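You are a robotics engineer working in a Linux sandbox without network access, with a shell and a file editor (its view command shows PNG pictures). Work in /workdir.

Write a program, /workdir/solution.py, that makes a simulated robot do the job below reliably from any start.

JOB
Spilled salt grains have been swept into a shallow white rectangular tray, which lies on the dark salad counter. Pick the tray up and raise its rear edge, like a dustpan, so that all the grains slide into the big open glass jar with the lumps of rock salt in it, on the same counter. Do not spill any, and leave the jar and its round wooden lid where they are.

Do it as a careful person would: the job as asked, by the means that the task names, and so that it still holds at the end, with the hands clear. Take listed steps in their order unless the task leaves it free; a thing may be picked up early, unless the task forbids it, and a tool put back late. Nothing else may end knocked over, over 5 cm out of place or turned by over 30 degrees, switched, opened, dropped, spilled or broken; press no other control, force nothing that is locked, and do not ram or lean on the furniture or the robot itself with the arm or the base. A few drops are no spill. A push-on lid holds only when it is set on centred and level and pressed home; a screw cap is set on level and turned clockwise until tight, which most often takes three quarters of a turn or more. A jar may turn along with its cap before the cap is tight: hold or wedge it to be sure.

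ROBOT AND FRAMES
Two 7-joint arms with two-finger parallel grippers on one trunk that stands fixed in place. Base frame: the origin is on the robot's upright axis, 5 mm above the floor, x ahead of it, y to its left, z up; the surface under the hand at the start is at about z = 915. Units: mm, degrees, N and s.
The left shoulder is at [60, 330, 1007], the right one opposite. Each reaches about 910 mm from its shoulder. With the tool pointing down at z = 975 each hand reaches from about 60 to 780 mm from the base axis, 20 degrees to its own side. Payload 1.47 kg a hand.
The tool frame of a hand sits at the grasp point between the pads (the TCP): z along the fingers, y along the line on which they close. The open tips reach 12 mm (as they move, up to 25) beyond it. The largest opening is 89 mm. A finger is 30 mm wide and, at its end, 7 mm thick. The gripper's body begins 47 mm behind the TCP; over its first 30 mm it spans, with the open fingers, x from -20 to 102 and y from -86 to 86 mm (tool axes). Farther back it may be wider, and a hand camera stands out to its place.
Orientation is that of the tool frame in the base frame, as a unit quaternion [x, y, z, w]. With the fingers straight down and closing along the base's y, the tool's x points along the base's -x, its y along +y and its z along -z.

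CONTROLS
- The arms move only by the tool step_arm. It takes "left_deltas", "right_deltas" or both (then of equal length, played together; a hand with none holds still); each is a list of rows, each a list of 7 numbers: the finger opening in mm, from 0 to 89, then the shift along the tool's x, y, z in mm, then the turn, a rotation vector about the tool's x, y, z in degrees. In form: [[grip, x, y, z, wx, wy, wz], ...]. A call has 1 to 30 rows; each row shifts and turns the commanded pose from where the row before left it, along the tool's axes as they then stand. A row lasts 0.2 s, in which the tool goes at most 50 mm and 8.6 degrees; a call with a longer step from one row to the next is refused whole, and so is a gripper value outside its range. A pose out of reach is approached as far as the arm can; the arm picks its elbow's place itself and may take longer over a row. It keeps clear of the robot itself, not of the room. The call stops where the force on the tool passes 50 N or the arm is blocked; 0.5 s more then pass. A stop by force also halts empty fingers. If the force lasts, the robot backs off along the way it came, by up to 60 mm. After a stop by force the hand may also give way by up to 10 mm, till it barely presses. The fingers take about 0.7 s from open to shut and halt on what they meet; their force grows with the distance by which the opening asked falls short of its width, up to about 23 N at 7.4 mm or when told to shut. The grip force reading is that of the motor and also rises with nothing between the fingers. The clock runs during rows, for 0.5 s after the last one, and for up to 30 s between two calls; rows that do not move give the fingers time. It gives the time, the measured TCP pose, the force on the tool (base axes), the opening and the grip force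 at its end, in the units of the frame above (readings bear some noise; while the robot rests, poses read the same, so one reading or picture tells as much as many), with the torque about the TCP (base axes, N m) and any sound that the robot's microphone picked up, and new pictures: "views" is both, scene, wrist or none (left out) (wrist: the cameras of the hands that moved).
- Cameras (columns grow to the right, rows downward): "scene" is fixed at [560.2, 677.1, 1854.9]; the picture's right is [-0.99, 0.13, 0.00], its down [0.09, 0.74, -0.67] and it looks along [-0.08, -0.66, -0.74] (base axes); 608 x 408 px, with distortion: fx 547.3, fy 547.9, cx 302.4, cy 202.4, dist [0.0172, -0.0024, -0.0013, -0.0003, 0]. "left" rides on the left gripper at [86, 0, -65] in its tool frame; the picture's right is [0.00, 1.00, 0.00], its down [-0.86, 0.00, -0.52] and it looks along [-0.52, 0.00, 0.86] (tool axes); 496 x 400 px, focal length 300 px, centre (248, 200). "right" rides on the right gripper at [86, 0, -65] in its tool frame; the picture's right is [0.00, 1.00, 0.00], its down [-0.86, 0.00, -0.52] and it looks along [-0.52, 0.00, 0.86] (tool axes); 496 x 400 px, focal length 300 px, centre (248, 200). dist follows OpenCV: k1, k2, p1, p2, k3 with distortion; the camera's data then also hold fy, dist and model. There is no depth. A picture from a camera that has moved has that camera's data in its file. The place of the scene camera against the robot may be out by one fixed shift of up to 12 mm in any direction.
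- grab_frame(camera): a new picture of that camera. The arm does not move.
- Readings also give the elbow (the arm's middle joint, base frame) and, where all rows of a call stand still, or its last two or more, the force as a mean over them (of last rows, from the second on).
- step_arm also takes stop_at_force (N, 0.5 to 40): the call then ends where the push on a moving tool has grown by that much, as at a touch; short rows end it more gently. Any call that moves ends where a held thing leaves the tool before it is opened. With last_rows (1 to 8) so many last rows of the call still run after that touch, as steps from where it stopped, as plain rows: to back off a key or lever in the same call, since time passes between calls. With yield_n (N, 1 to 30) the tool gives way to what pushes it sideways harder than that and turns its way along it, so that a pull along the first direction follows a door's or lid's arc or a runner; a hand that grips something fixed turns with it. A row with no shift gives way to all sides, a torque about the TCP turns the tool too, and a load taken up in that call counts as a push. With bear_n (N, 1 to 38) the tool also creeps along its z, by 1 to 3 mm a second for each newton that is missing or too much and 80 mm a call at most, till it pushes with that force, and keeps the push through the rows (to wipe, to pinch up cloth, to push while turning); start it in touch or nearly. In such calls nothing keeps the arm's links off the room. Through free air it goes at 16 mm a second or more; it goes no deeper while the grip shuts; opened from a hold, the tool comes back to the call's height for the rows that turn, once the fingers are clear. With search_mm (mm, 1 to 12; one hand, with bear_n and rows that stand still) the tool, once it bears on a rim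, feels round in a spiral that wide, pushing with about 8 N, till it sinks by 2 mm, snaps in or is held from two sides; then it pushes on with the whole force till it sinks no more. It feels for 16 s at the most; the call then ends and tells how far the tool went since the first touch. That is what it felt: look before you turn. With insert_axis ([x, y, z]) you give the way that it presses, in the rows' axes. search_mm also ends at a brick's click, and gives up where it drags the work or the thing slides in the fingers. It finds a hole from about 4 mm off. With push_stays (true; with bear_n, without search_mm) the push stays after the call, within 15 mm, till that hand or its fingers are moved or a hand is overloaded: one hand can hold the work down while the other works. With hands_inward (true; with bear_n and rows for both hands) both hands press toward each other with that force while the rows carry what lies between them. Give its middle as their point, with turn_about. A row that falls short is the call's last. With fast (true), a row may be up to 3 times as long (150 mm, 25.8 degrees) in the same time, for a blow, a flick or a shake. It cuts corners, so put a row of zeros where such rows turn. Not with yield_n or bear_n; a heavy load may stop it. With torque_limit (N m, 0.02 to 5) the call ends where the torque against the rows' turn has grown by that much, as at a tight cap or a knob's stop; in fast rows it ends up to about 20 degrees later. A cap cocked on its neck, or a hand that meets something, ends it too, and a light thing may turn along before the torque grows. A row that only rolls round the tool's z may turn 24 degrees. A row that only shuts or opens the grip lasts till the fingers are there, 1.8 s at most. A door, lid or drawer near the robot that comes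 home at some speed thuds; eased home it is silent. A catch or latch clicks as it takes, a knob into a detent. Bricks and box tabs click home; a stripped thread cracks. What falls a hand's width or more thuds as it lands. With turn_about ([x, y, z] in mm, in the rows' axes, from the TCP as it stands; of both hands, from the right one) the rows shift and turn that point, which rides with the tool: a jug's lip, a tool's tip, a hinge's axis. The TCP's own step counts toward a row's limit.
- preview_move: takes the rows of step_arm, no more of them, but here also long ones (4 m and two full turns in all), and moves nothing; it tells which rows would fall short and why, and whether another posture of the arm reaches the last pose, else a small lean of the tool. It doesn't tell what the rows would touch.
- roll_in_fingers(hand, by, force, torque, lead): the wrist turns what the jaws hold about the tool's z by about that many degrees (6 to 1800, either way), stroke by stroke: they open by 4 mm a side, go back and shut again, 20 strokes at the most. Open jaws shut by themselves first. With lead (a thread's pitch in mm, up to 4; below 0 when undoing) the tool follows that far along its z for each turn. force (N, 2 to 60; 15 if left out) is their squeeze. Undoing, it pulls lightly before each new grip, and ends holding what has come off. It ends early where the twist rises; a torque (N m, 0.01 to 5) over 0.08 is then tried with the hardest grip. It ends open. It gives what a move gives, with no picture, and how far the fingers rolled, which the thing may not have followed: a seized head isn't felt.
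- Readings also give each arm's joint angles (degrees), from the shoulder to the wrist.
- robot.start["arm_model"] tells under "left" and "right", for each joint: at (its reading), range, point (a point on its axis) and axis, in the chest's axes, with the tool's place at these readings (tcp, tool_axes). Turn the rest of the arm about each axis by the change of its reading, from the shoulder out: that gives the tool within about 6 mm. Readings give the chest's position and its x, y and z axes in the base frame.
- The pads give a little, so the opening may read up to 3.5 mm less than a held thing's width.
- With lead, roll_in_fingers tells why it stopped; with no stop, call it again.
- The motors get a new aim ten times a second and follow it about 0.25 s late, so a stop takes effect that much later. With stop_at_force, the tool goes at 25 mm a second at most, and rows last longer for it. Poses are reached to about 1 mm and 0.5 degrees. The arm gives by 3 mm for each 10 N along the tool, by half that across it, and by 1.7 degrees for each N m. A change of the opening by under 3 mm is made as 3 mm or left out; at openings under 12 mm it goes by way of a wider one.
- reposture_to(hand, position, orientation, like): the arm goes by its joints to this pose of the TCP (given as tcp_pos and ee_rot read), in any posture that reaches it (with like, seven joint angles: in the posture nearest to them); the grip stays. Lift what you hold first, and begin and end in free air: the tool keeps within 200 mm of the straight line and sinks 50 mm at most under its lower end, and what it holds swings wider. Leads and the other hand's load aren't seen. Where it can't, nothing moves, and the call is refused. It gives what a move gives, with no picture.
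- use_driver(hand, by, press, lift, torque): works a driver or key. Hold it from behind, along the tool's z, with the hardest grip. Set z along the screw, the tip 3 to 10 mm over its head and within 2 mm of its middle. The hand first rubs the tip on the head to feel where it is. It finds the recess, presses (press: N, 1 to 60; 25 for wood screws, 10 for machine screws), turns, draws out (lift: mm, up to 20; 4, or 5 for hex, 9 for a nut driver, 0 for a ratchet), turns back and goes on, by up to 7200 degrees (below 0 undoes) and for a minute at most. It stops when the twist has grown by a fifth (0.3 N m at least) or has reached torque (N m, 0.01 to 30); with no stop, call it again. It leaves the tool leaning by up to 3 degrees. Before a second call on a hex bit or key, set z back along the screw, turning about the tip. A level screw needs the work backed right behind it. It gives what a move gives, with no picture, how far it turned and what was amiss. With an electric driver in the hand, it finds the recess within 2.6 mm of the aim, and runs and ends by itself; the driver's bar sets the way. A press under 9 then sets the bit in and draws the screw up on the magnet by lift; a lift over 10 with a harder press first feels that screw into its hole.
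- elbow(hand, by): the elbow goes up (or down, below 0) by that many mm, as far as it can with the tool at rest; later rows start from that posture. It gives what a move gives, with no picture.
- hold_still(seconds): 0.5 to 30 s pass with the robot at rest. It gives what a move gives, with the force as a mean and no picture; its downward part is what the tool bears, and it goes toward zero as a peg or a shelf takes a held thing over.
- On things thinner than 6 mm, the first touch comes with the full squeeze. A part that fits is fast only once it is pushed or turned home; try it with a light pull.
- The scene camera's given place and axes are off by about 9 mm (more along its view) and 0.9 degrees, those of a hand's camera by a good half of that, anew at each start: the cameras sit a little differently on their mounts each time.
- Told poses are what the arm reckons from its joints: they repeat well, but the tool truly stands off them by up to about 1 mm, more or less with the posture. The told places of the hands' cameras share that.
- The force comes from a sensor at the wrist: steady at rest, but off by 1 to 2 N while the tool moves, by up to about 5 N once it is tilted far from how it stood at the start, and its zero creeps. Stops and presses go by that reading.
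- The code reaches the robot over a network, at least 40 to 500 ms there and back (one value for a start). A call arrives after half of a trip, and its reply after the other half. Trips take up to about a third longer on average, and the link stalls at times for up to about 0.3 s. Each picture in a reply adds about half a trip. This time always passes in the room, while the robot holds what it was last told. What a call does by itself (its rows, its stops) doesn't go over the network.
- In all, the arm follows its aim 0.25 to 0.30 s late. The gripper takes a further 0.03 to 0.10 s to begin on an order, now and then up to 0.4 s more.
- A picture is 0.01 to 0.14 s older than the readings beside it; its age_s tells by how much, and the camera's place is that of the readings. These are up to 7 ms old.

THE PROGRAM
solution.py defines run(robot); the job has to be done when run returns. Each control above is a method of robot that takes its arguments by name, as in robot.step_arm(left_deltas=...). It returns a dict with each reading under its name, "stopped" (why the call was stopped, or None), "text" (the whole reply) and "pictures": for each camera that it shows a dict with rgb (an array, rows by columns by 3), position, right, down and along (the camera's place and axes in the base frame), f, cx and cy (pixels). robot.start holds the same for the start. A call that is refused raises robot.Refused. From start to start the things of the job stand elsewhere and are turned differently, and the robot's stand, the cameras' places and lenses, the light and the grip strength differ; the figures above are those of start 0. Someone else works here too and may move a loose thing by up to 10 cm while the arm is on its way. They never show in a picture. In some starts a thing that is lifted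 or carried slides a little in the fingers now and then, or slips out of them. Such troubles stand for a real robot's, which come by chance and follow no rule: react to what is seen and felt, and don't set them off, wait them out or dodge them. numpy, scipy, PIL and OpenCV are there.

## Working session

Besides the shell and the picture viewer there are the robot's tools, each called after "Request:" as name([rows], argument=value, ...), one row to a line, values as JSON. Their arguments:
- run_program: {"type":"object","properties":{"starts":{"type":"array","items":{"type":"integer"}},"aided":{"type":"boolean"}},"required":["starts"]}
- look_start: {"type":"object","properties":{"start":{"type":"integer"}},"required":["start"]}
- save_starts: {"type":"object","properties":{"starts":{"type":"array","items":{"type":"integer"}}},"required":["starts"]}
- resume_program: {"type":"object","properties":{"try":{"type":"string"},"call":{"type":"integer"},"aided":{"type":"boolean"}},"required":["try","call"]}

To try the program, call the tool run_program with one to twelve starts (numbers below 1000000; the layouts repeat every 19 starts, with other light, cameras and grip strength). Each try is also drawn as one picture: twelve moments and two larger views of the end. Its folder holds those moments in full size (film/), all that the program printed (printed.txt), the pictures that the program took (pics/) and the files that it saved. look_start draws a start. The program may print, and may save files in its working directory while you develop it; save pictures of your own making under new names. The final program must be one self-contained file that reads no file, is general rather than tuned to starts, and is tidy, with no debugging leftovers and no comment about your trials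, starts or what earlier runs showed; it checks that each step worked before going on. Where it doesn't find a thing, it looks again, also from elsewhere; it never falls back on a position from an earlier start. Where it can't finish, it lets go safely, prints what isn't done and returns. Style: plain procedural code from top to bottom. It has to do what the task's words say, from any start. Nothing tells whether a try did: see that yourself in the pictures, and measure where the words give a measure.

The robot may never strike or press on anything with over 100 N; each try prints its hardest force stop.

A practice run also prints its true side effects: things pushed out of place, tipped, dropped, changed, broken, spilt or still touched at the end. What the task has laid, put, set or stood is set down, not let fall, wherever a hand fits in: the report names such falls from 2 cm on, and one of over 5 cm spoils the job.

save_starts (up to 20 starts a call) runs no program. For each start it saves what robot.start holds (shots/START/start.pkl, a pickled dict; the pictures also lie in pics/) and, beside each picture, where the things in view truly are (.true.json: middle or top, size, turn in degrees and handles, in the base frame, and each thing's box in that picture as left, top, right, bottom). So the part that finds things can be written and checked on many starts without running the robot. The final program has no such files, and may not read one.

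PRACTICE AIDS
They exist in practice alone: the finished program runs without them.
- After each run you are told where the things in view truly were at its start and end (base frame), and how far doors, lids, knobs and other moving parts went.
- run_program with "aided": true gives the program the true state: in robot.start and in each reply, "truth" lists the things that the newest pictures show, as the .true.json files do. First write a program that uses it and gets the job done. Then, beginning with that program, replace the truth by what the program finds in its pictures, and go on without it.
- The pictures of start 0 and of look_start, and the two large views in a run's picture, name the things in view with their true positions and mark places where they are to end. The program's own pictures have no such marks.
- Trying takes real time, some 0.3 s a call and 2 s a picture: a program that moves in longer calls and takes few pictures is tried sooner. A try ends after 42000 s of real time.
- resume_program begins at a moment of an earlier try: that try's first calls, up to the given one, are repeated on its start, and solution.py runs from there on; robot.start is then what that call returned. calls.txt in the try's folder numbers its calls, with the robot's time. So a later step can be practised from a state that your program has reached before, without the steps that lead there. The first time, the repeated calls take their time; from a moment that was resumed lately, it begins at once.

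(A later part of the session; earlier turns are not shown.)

View /workdir/dev/left_all.png

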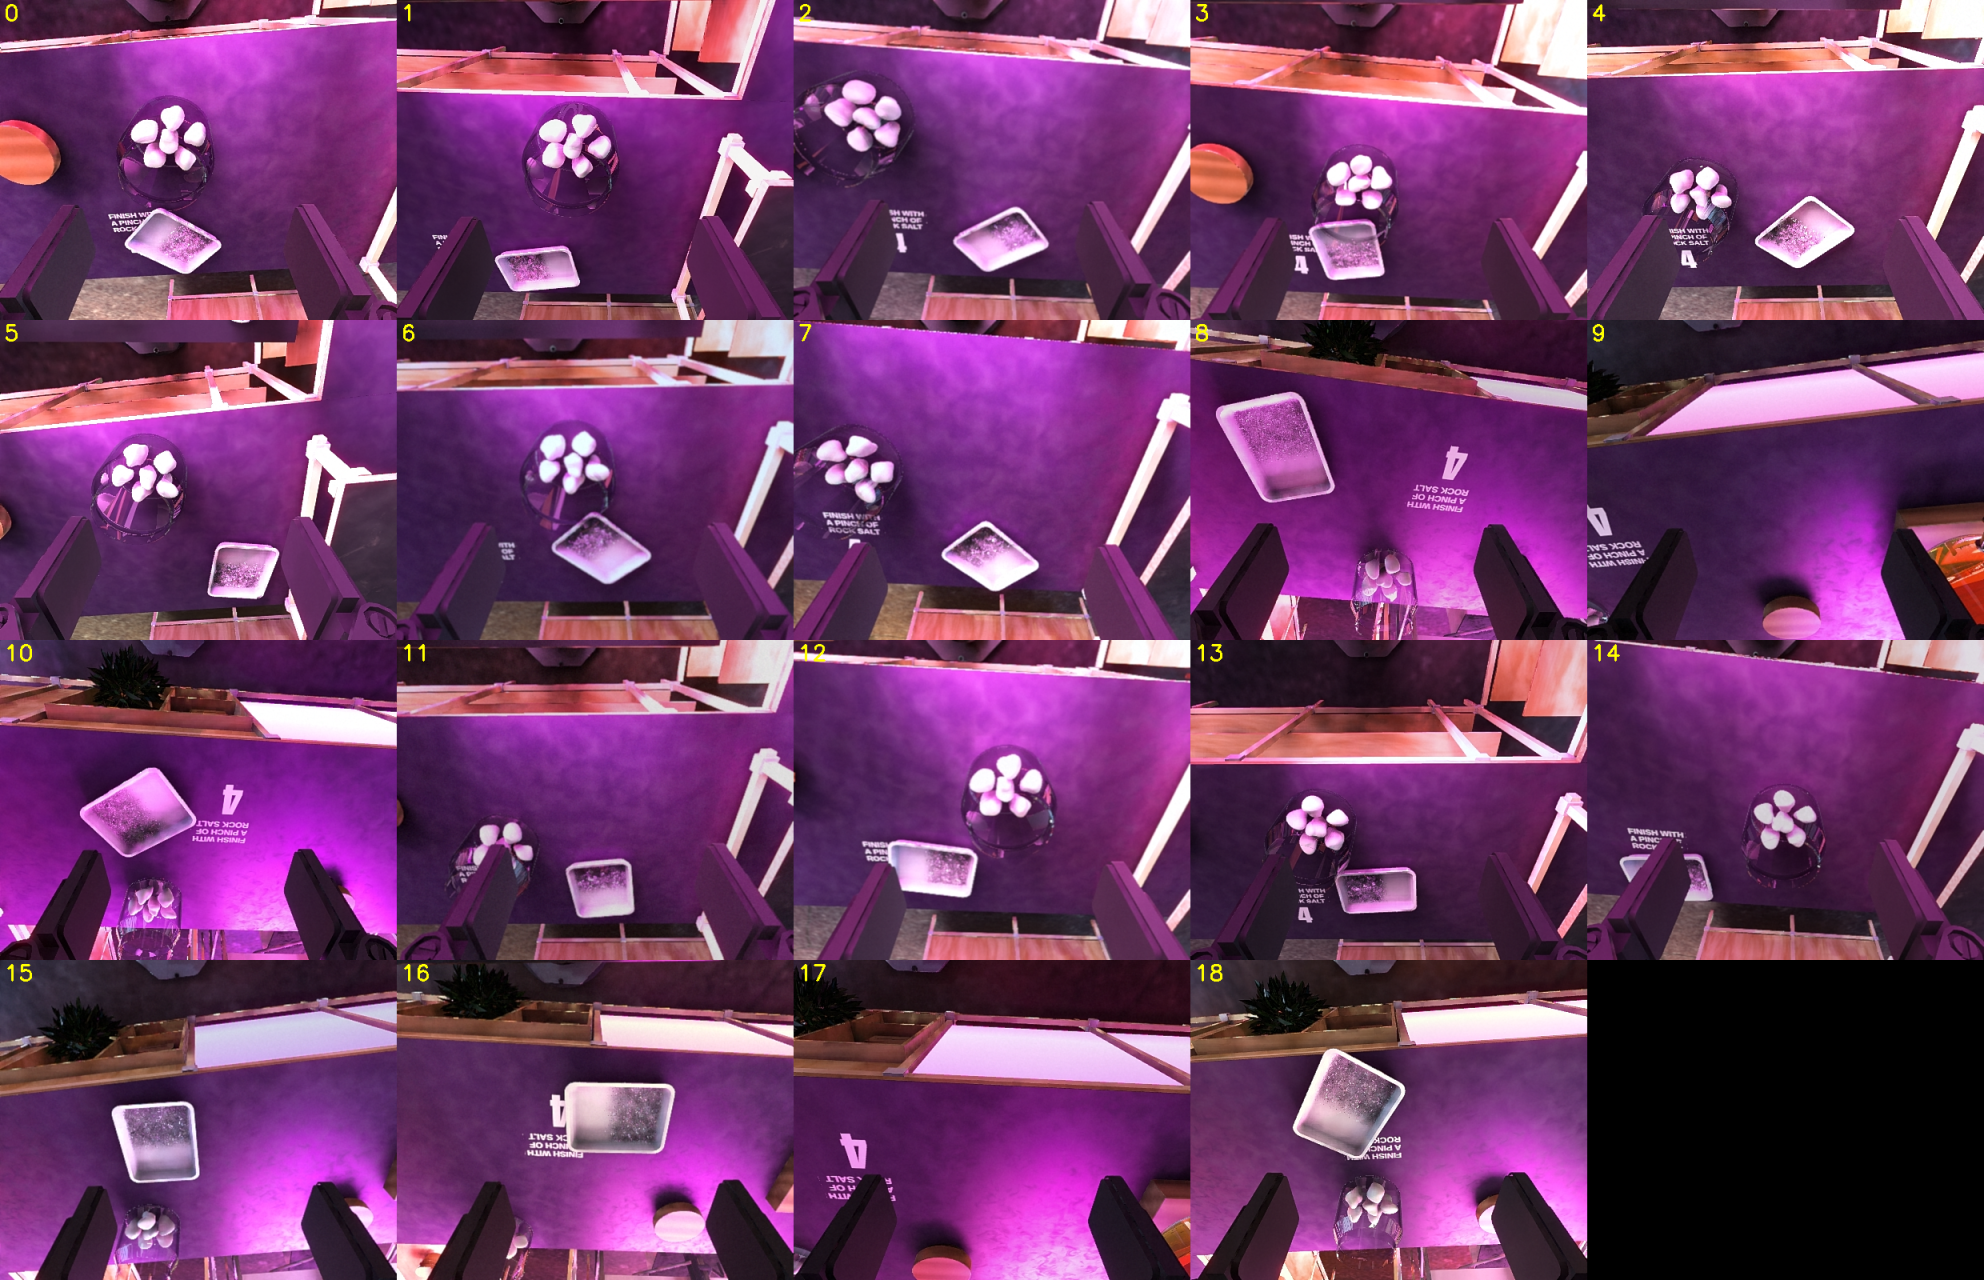

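View /workdir/dev/crops.png

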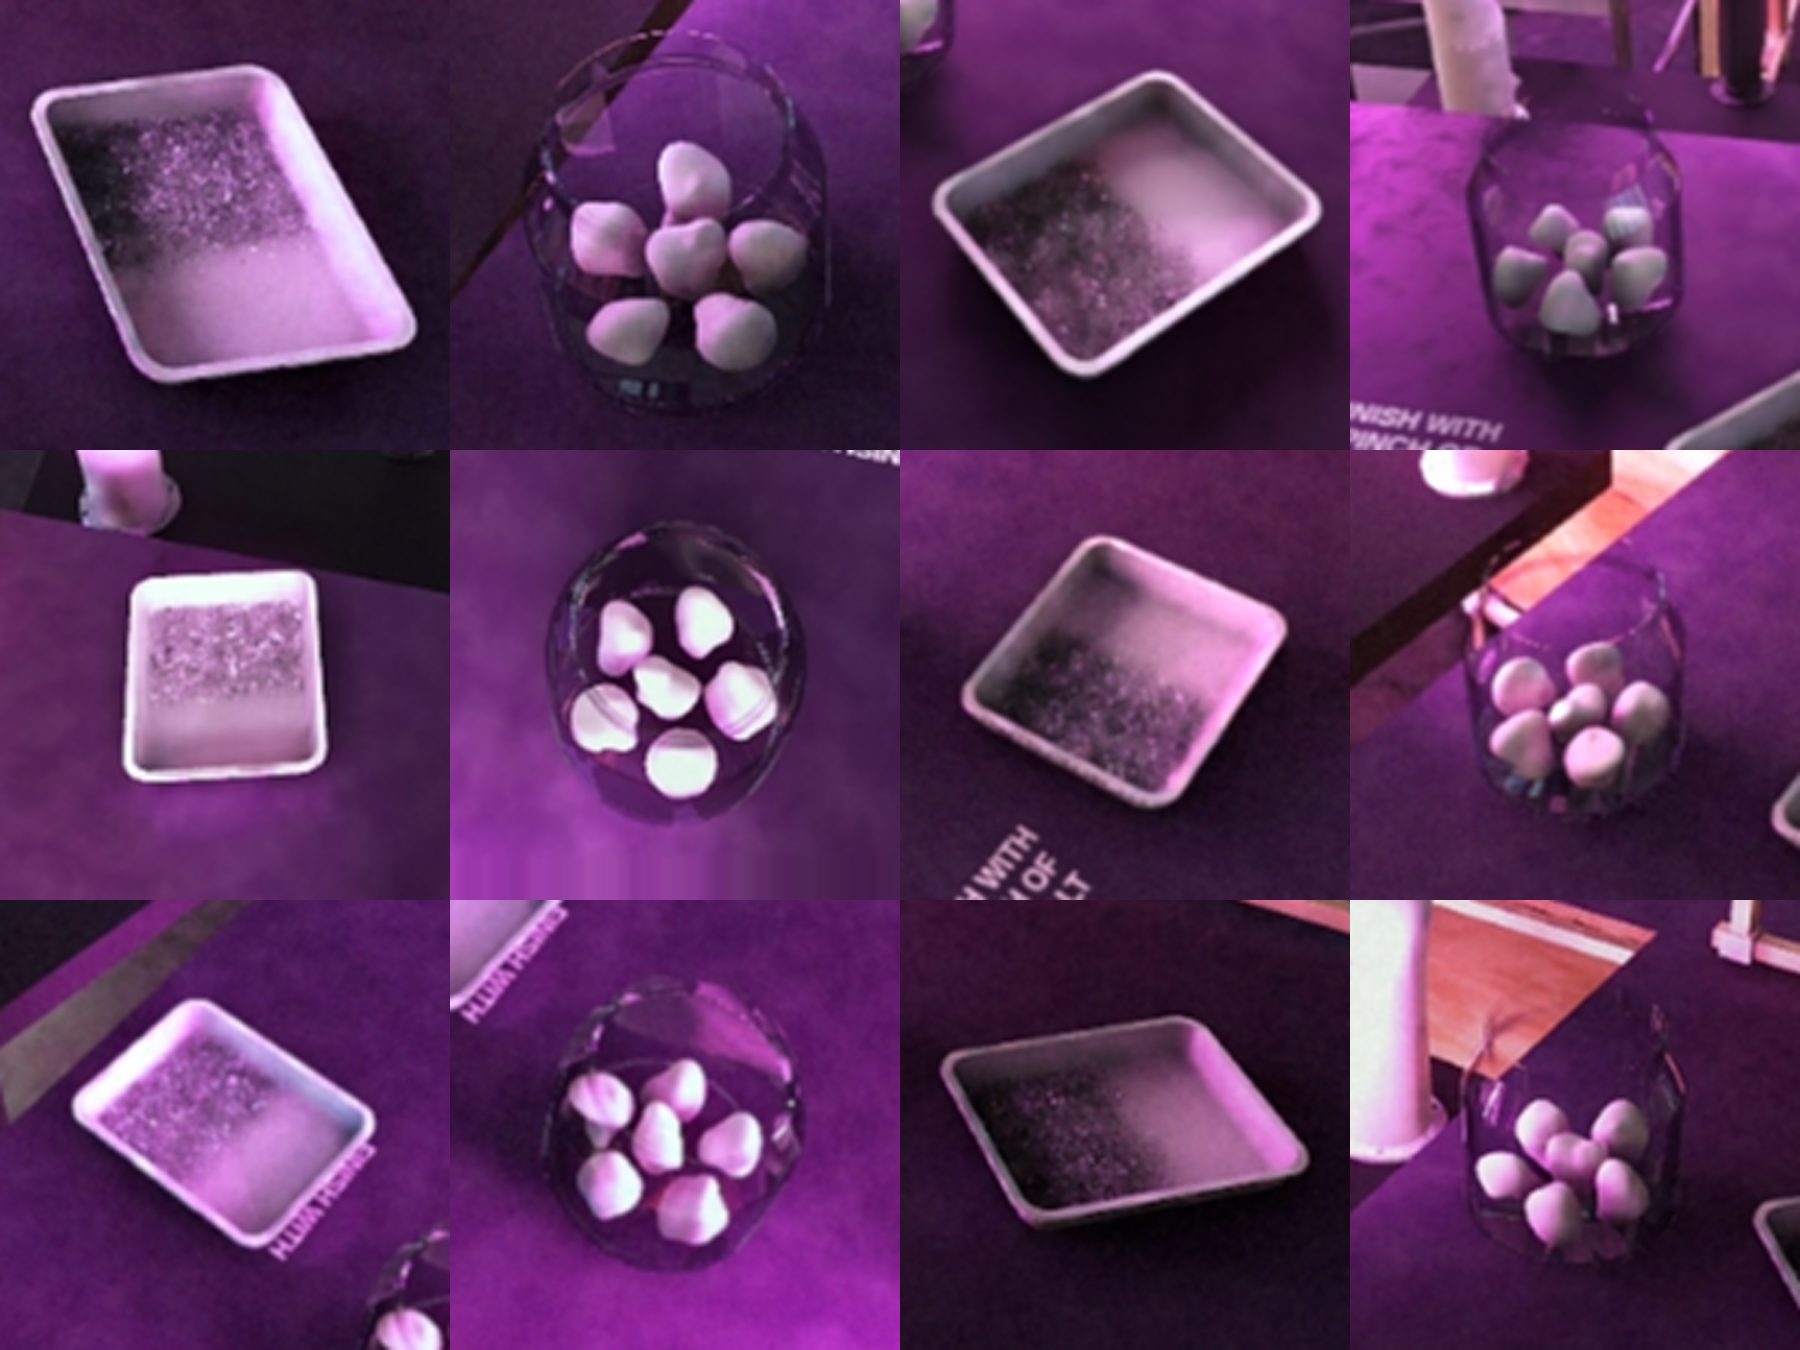

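```bash
cd /workdir; cat > dev/common.py <<'EOF'
import numpy as np, cv2, pickle
from scipy.spatial.transform import Rotation as Rot

def pose(r, hand):
    return np.array(r[hand+'_tcp_pos'], float), Rot.from_quat(r[hand+'_ee_rot']).as_matrix()

def rows_to(p, R, p1, R1, grip, mm=40, deg=7):
    w = Rot.from_matrix(R.T @ R1).as_rotvec()
    n = int(max(1, np.ceil(np.linalg.norm(p1-p)/mm), np.ceil(np.degrees(np.linalg.norm(w))/deg)))
    rows = []
    for i in range(n):
        Ri = R @ Rot.from_rotvec(w*i/n).as_matrix()
        rows.append([grip] + list(Ri.T @ (p1-p)/n) + list(np.degrees(w/n)))
    return [[float(v) for v in r] for r in rows]

def go(robot, r, hand, p1, R1, grip=89, mm=40, deg=7, **kw):
    p, R = pose(r, hand)
    rows = rows_to(p, R, np.array(p1, float), R1, grip, mm, deg)
    for k in range(0, len(rows), 30):
        r = robot.step_arm(**{hand+'_deltas': rows[k:k+30]}, **kw)
        if r['stopped']:
            print('stopped', r['stopped']); break
    p, R = pose(r, hand)
    print('err', np.round(p-p1,1), np.round(np.degrees(Rot.from_matrix(R.T@R1).magnitude()),2), r[hand+'_joint angles'], r[hand+'_wrist_force'])
    return r

def Rz(a): return Rot.from_euler('z', a, degrees=True).as_matrix()
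def Ry(a): return Rot.from_euler('y', a, degrees=True).as_matrix()
def Rx(a): return Rot.from_euler('x', a, degrees=True).as_matrix()
DOWN = np.diag([-1., 1, -1])
CAM = np.array([86., 0, -65])
def look_pose(target, dist, az, el):
    """camera looks toward azimuth az, el degrees under the horizon"""
    R = Rz(az) @ Ry(el-58.8) @ DOWN
    along = R @ np.array([-0.518, 0, 0.855])
    return np.array(target) - dist*along - R @ CAM, R
def thing(r, name):
    return [t for t in r['truth'] if name in t['name']][0]
EOF
cat dev/common.py > solution.py; cat >> solution.py <<'EOF'

def run(robot):
    r = robot.start
    print(r['truth'])
    tray = thing(r, 'tray'); jar = thing(r, 'big salt jar')
    T = np.array(tray['centre']); J = np.array(jar['centre'])
    pics = []
    hand = 'right'
    for tgt, dist, az, el in [(T, 300, 0, 90), (T+[0,0,0], 230, 11, 60), (T+[100,20,0], 200, 11, 90), (T+[-100,-20,0], 200, 11, 70), (T+[0,-80,0], 190, 80, 55), (J+[0,0,50], 330, 20, 55), (J+[0,0,88], 250, 30, 70),(J+[0,0,30], 330, 30, 20)]:
        p, R = look_pose(tgt, dist, az, el)
        print('to', p)
        r = go(robot, r, hand, p, R)
        f = robot.grab_frame(camera=hand)
        pics.append(f['pictures'][hand])
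    print(f.keys())
    print(r['text'])
    pv = robot.preview_move(right_deltas=[[89, 0, 0, -100, 0, 0, 0], [89, -500, 0, 0, 0, 0, 90]])
    print(pv)
    pv = robot.preview_move(right_deltas=[[89, 0, 0, -100, 0, 0, 0], [89, 0, 0, 0, 0, 0, 20]])
    print(pv)
    pickle.dump(pics, open('pics.pkl', 'wb'))
EOF
```

```text
(no output)
```

Request:
run_program(starts=[8], aided=true)

```text
start 8: the program ran to its end; ended at 18 s after 18 calls; force stops 0; side effects: none; picture: runs/002_start8/film.png
truly, at the start (base frame, mm): shallow salad tray middle [433.0, -122.0, 925.0], turned 11.0 degrees; big salt jar middle [820.0, 100.0, 999.0], turned -129.0 degrees
truly, at the end (base frame, mm): shallow salad tray middle [433.0, -122.0, 925.0], turned 11.0 degrees; big salt jar middle [820.0, 100.0, 999.0], turned -129.0 degrees
, -174.9] [0.3, 0.0, 0.2]
to [ 6.44834251e+02 -1.13199219e+00  1.14500951e+03]
stopped stopped in row 2 (right hand): the arm was blocked (forearm on something outside); the commanded pose is now the measured one
err [-232.8 -193.2 -118.2] 47.33 [106.3, -50.7, -58.9, 121.2, -41.1, 93.4, -174.2] [0.1, 0.0, 0.0]
dict_keys(['stopped', 'text', 'taken', 'truth', 'pictures'])
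time_s: 16.9
left_tcp_pos: [301.7, 107.1, 1337.6]
left_ee_rot: [0.0, 1.0, -0.001, 0.001]
left_wrist_force: [-0.2, -0.5, 0.1]
left_moment: [0.07, -0.03, 0.01]
left_grip_width: 88.9
left_grip_force: 0.1
left_joint angles: [36.4, -1.5, 6.0, 50.6, 0.2, 130.8, -137.5]
left_elbow: [93.1, 299.1, 1301.0]
right_tcp_pos: [412.0, -194.3, 1026.8]
right_ee_rot: [-0.449, 0.893, -0.009, -0.021]
right_wrist_force: [0.1, 0.0, 0.0]
right_moment: [0.01, 0.02, 0.01]
right_grip_width: 88.9
right_grip_force: 0.0
right_joint angles: [106.3, -50.7, -58.9, 121.2, -41.1, 93.4, -174.2]
right_elbow: [162.0, -518.1, 1214.1]
right joints allow a turn about the tool's z of: [360.0, -30.0]
the right forearm leant on something, up to 45 N
chest position: [-0.4, 0.2, 1007.0]
chest axes: [[1.0, 0.0, 0.0006], [0.0, 1.0, -0.0002], [-0.0006, 0.0002, 1.0]]
hardest press of base, trunk or arm so far: 42 N
stops so far: 4
stopped in row 2 (right hand): the arm was blocked (forearm on something outside); the commanded pose is now the measured one
{'stopped': None, 'text': 'right hand would fall short: row 2 (row 2: joint 1 at its end (1 is at the shoulder); short by 292.0 mm and 52.0 degrees; no clear posture reaches the last pose from here)', 'right hand would fall short': 'row 2 (row 2: joint 1 at its end (1 is at the shoulder); short by 292.0 mm and 52.0 degrees; no clear posture reaches the last pose from here)', 'truth': [{'name': 'shallow salad tray', 'centre': [433.0, -122.0, 925.0], 'size': [220.0, 170.0, 28.0], 'yaw': 11.0, 'tilt': 0, 'foot_top_z': [911.0, 939.0]}, {'name': 'big salt jar', 'centre': [820.0, 100.0, 999.0], 'size': [176.0, 176.0, 175.0], 'yaw': -129.0, 'tilt': 0, 'foot_top_z': [911.0, 1086.0]}], 'pictures': {}}
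{'stopped': None, 'text': 'every row is in reach', 'every row is in reach': '', 'truth': [{'name': 'shallow salad tray', 'centre': [433.0, -122.0, 925.0], 'size': [220.0, 170.0, 28.0], 'yaw': 11.0, 'tilt': 0, 'foot_top_z': [911.0, 939.0]}, {'name': 'big salt jar', 'centre': [820.0, 100.0, 999.0], 'size': [176.0, 176.0, 175.0], 'yaw': -129.0, 'tilt': 0, 'foot_top_z': [911.0, 1086.0]}], 'pictures': {}}
```

```bash
cd /workdir; cat runs/002_start8/printed.txt | cut -c1-400 | head -40; ls -R runs/002_start8; cat runs/002_start8/calls.txt | cut -c1-200
```

```text
[{'name': 'shallow salad tray', 'centre': [433.0, -122.0, 925.0], 'size': [220.0, 170.0, 28.0], 'yaw': 11.0, 'tilt': 0, 'foot_top_z': [911.0, 939.0]}, {'name': 'big salt jar', 'centre': [820.0, 100.0, 999.0], 'size': [176.0, 176.0, 175.0], 'yaw': -129.0, 'tilt': 0, 'foot_top_z': [911.0, 1086.0]}]
to [ 472.83989264 -122.         1124.75333027]
err [-0.2  1.   1. ] 0.15 [22.9, 29.2, -4.9, 50.8, 14.9, 129.0, -155.7] [1.6, -1.3, -0.6]
to [ 403.1824242  -127.7959496  1057.31515877]
err [-0.6 -0.5  0.2] 0.3 [30.8, -14.8, -0.6, 117.2, 0.5, 78.9, -160.7] [0.0, 0.3, 0.3]
to [ 572.12417673  -94.39503043 1024.78588694]
err [-20.   -4.1   3.1] 3.54 [23.0, 55.9, -3.4, 21.0, 9.2, 130.2, -166.1] [0.9, -1.1, -1.0]
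to [ 336.26295869 -141.36574508 1032.39977105]
err [ 1.1 -0.4  0.1] 0.3 [36.8, -19.3, -4.8, 124.0, 2.7, 85.4, -159.0] [0.4, -0.2, 0.0]
to [ 429.7265433  -220.56469548 1021.41263124]
stopped stopped in row 9 (right hand): the arm was blocked (forearm on something outside); the commanded pose is now the measured one
err [-31.8  26.1   2.7] 25.27 [103.8, -51.6, -56.9, 123.8, -39.5, 92.6, -175.6] [0.0, 0.3, 0.1]
to [ 726.83451886   66.090538   1260.04328374]
stopped stopped in row 2 (right hand): the arm was blocked; the commanded pose is now the measured one
err [-324.2 -259.2 -234.1] 35.62 [104.7, -51.3, -57.5, 122.9, -40.0, 92.9, -175.4] [-0.1, -0.1, 0.2]
to [ 808.06687184   93.11040524 1241.36627364]
stopped stopped in row 2 (right hand): the arm was blocked (forearm on something outside); the commanded pose is now the measured one
err [-399.1 -286.6 -214.3] 25.55 [106.0, -50.8, -58.5, 121.4, -40.5, 93.4, -174.9] [0.3, 0.0, 0.2]
to [ 6.44834251e+02 -1.13199219e+00  1.14500951e+03]
stopped stopped in row 2 (right hand): the arm was blocked (forearm on something outside); the commanded pose is now the measured one
err [-232.8 -193.2 -118.2] 47.33 [106.3, -50.7, -58.9, 121.2, -41.1, 93.4, -174.2] [0.1, 0.0, 0.0]
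dict_keys(['stopped', 'text', 'taken', 'truth', 'pictures'])
time_s: 16.9
left_tcp_pos: [301.7, 107.1, 1337.6]
left_ee_rot: [0.0, 1.0, -0.001, 0.001]
left_wrist_force: [-0.2, -0.5, 0.1]
left_moment: [0.07, -0.03, 0.01]
left_grip_width: 88.9
left_grip_force: 0.1
left_joint angles: [36.4, -1.5, 6.0, 50.6, 0.2, 130.8, -137.5]
left_elbow: [93.1, 299.1, 1301.0]
right_tcp_pos: [412.0, -194.3, 1026.8]
right_ee_rot: [-0.449, 0.893, -0.009, -0.021]
right_wrist_force: [0.1, 0.0, 0.0]
right_moment: [0.01, 0.02, 0.01]
right_grip_width: 88.9
right_grip_force: 0.0
right_joint angles: [106.3, -50.7, -58.9, 121.2, -41.1, 93.4, -174.2]
right_elbow: [162.0, -518.1, 1214.1]
right joints allow a turn about the tool's z of: [360.0, -30.0]
runs/002_start8:
calls.txt
film
film.png
pics
pics.pkl
printed.txt
solution.py

runs/002_start8/film:
00_0s.png
01_0s.png
02_5s.png
03_5s.png
04_5s.png
05_11s.png
06_11s.png
07_16s.png
08_16s.png
09_16s.png
10_18s.png
11_18s.png

runs/002_start8/pics:
000_left.json
000_left.png
000_right.json
000_right.png
000_scene.json
000_scene.png
002_right.json
002_right.png
004_right.json
004_right.png
007_right.json
007_right.png
010_right.json
010_right.png
012_right.json
012_right.png
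014_right.json
014_right.png
017_right.json
017_right.png
019_right.json
019_right.png
1 3.0 s step_arm
2 3.1 s grab_frame
3 4.9 s step_arm
4 5.1 s grab_frame
5 7.3 s step_arm
6 7.5 s grab_frame
7 10.6 s step_arm
8 10.8 s grab_frame
9 13.3 s step_arm
10 13.4 s grab_frame
11 14.5 s step_arm
12 14.6 s grab_frame
13 15.7 s step_arm
14 15.9 s grab_frame
15 16.9 s step_arm
16 17.1 s grab_frame
17 17.3 s preview_move
18 17.5 s preview_move
```

View /workdir/runs/002_start8/film.png

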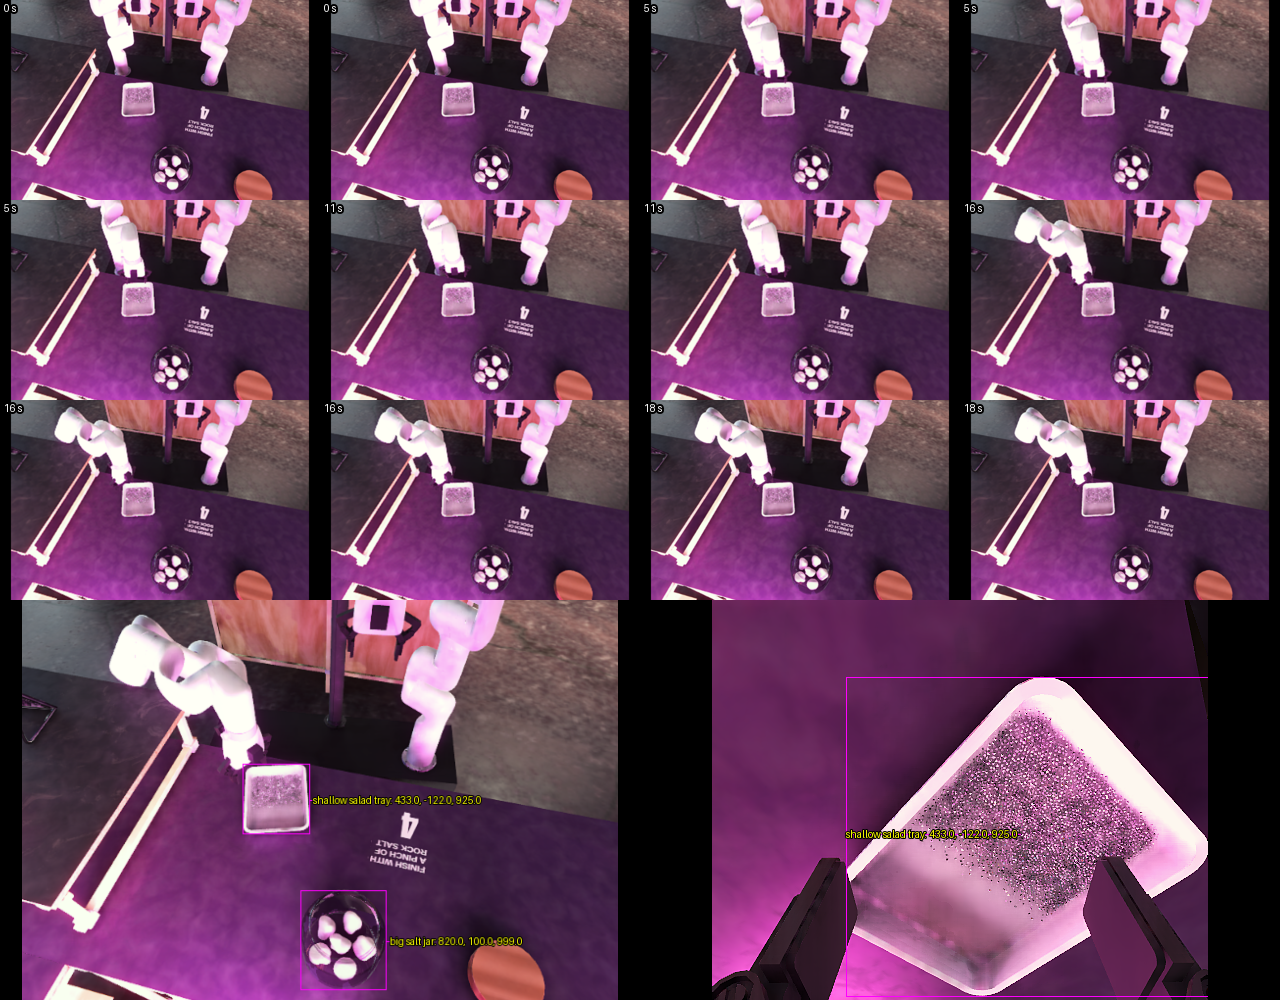

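```bash
cd /workdir; python3 -c "
import cv2,numpy as np
ims=[cv2.resize(cv2.imread(f'runs/002_start8/pics/{n}_right.png'),None,fx=1.8,fy=1.8,interpolation=cv2.INTER_CUBIC) for n in ['002','004','007','010']]
cv2.imwrite('dev/v.png',np.vstack([np.hstack(ims[:2]),np.hstack(ims[2:])]))
"
```

```text
(no output)
```

View /workdir/dev/v.png

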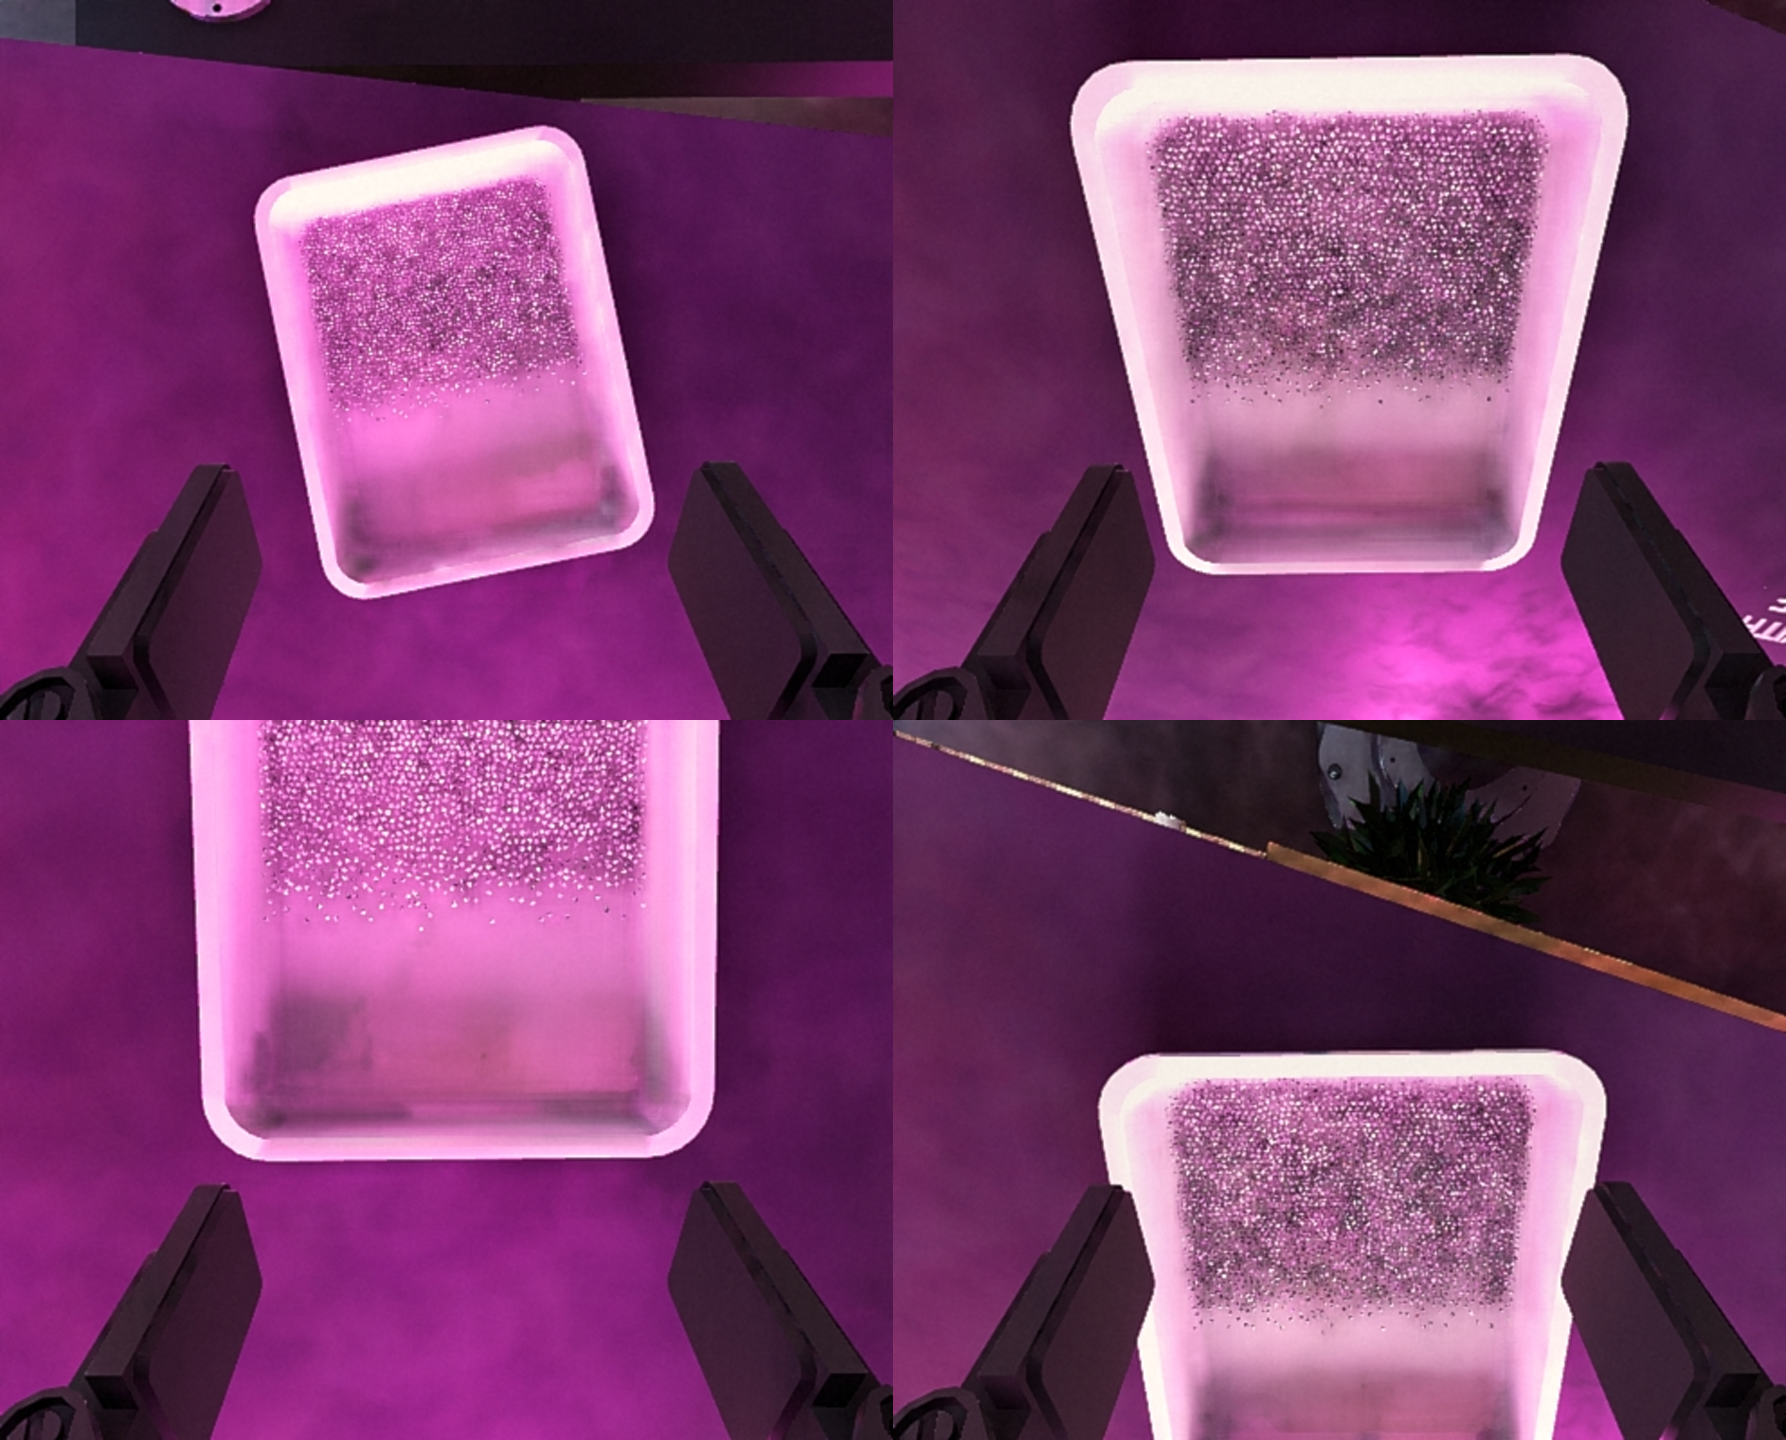

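```bash
cd /workdir; cat > dev/rect.py <<'EOF'
import numpy as np, cv2, pickle
def project(c, P):
    d = P - np.array(c['position'])
    x = d @ np.array(c['right']); y = d @ np.array(c['down']); z = d @ np.array(c['along'])
    x = x/z; y = y/z
    if 'dist' in c:
        k1,k2,p1,p2,k3 = c['dist']; r2 = x*x+y*y; g = 1+k1*r2+k2*r2*r2+k3*r2**3
        x, y = x*g+2*p1*x*y+p2*(r2+2*x*x), y*g+p1*(r2+2*y*y)+2*p2*x*y
    u = c['cx']+c['f']*x; v = c['cy']+c.get('fy',c['f'])*y
    u = np.where(z>1,u,-1e4); v=np.where(z>1,v,-1e4)
    return np.stack([u,v],-1)
def ortho(c, centre, yaw, z, half=(130,100), s=4):
    a = np.radians(yaw)
    xs = np.arange(-half[0]*s, half[0]*s)/s; ys = -np.arange(-half[1]*s, half[1]*s)/s
    X, Y = np.meshgrid(xs, ys)
    P = np.stack([centre[0]+X*np.cos(a)-Y*np.sin(a), centre[1]+X*np.sin(a)+Y*np.cos(a), np.full_like(X, z)], -1)
    uv = project(c, P).astype(np.float32)-0.5
    return cv2.remap(c['rgb'], uv[...,0], uv[...,1], cv2.INTER_CUBIC)
EOF
python3 -c "
import sys; sys.path.insert(0,'dev')
from rect import *
p=pickle.load(open('runs/002_start8/pics.pkl','rb'))
out=[]
for k in [0,1,2]:
    row=[]
    for z in (939,913):
        im=ortho(p[k],(433,-122),11,z,s=3).copy()
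        for x in range(-120,121,10):
            cv2.line(im,(390+3*x,295),(390+3*x,305 if x%50 else 315),(0,255,0),1)
        for y in range(-90,91,10):
            cv2.line(im,(385+150,300+3*y),(150+(395 if y%50 else 405),300+3*y),(0,255,0),1)
        row.append(im)
    out.append(np.hstack(row))
cv2.imwrite('dev/v.png',np.vstack(out)[:,:,::-1])
"
```

```text
(no output)
```

View /workdir/dev/v.png

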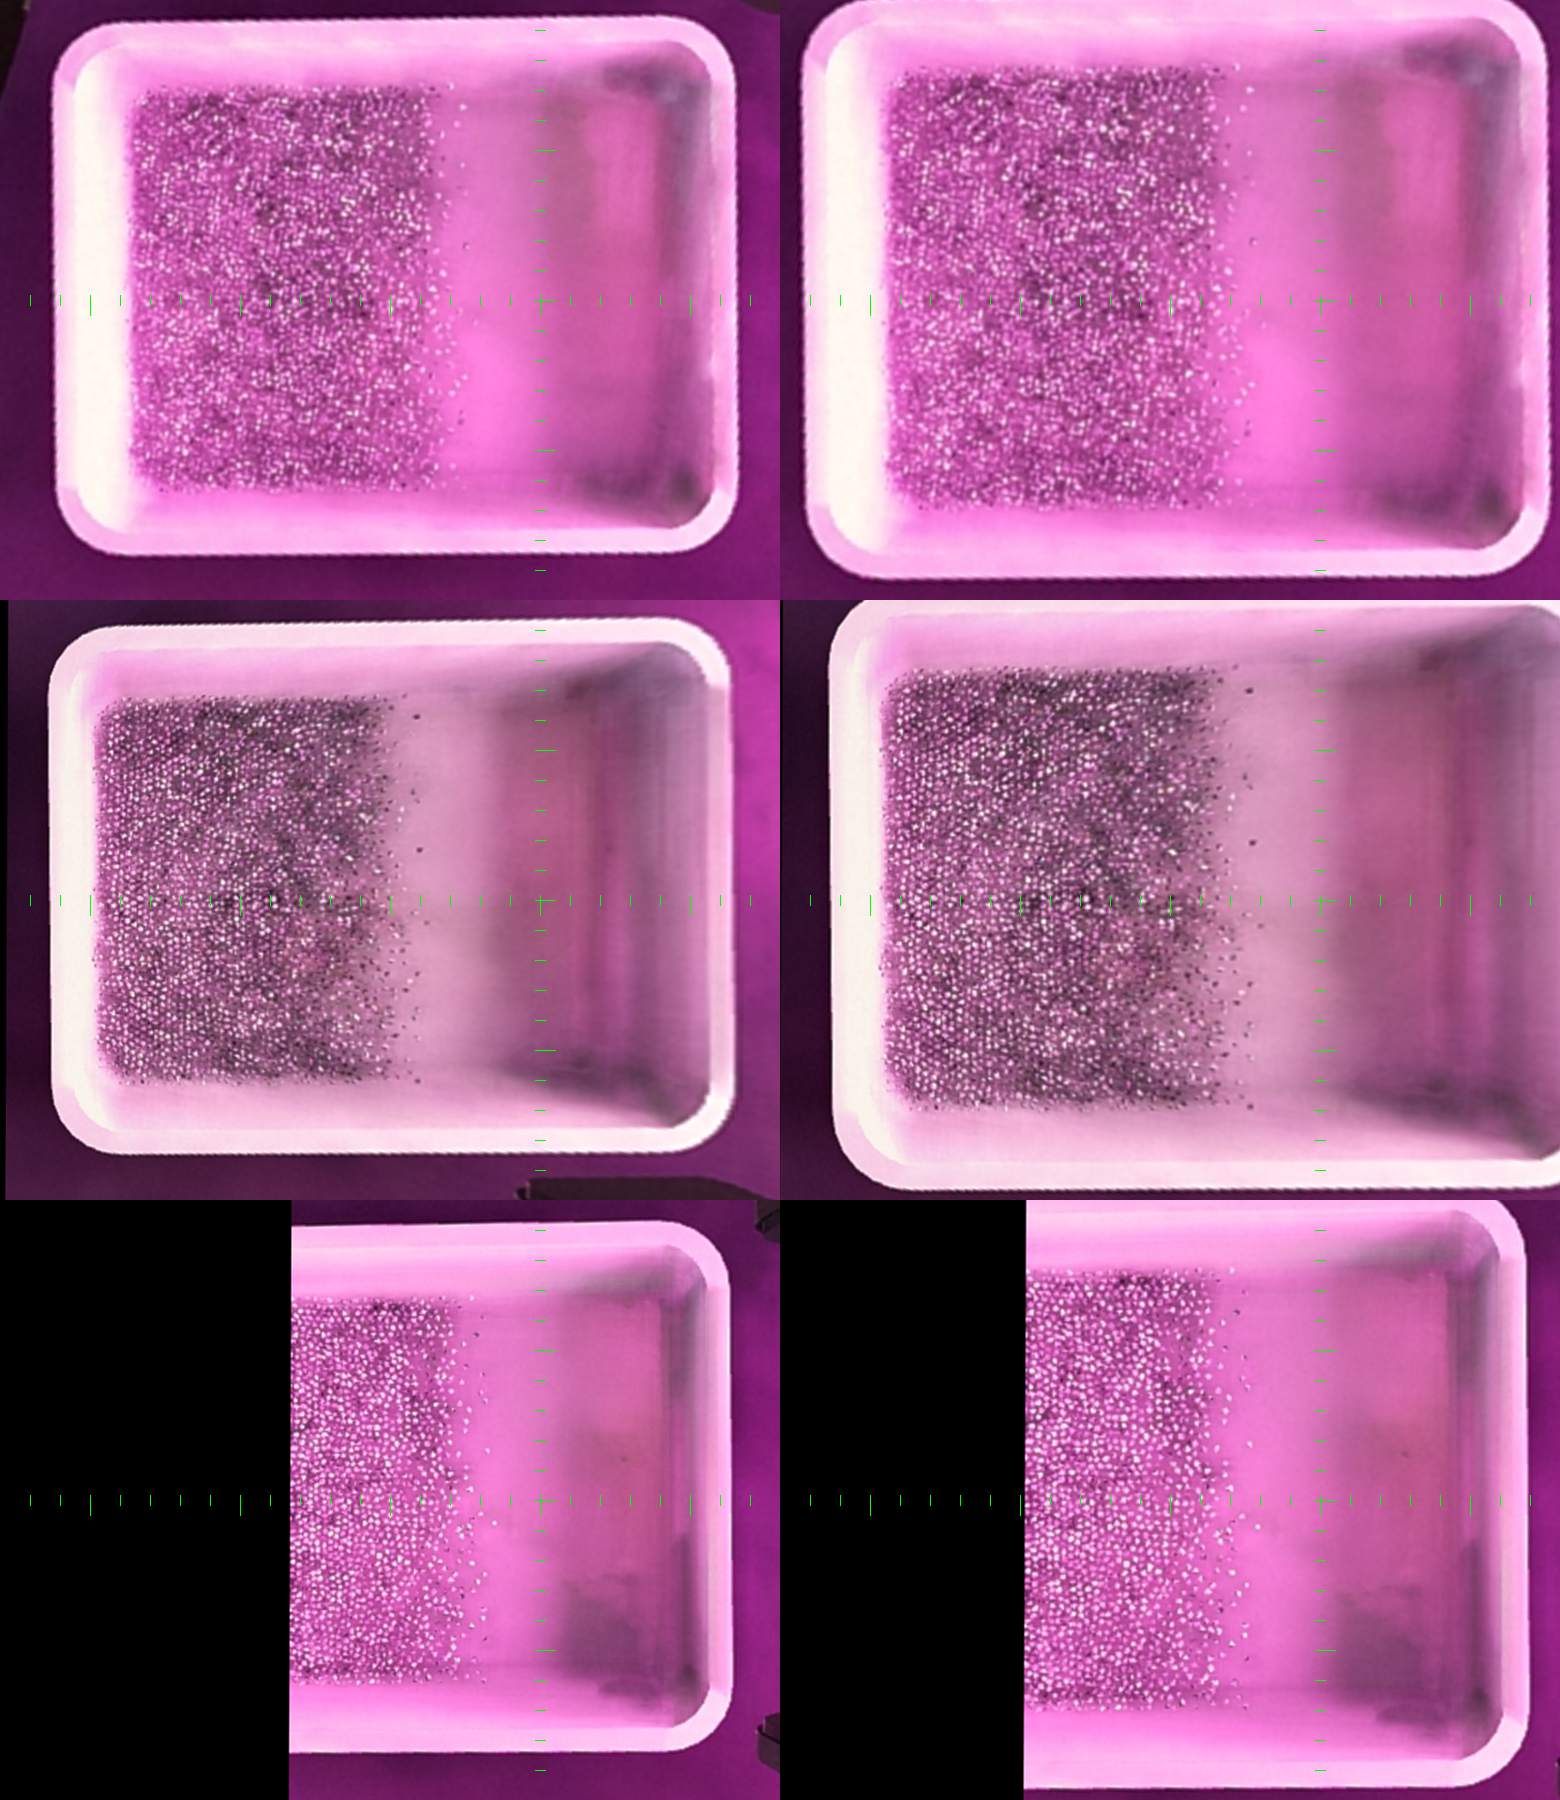

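```bash
cd /workdir; python3 -c "
import sys,json; sys.path.insert(0,'dev')
from rect import *
ims=[]
for i in range(19):
    s=pickle.load(open(f'shots/{i}/start.pkl','rb'))
    t=json.load(open(f'shots/{i}/pics/000_scene.true.json'))
    z=t['things'][0]['foot_top_z'][0]
    c=s['pictures']['scene']
    xs=np.arange(1200,0,-3.); ys=np.arange(950,-950,-3.)
    Y,X=np.meshgrid(ys,xs)
    uv=project(c,np.stack([X,Y,X*0+z],-1)).astype(np.float32)
    im=cv2.remap(c['rgb'],uv[...,0],uv[...,1],cv2.INTER_LINEAR)
    for y in range(-800,801,200):
        u=int((950-y)/3); cv2.line(im,(u,0),(u,400),(0,255,0) if y==0 else (0,130,0),1)
    for x in range(200,1200,200):
        v=int((1200-x)/3); cv2.line(im,(0,v),(640,v),(0,130,0),1)
    cv2.putText(im,str(i),(5,25),0,0.9,(255,255,0),2)
    ims.append(im)
ims+= [ims[0]*0]*2
cv2.imwrite('dev/v.png',np.vstack([np.hstack(ims[k:k+3]) for k in range(0,12,3)])[:,:,::-1])
cv2.imwrite('dev/v2.png',np.vstack([np.hstack(ims[k:k+3]) for k in range(12,21,3)])[:,:,::-1])
"
```

```text
(no output)
```

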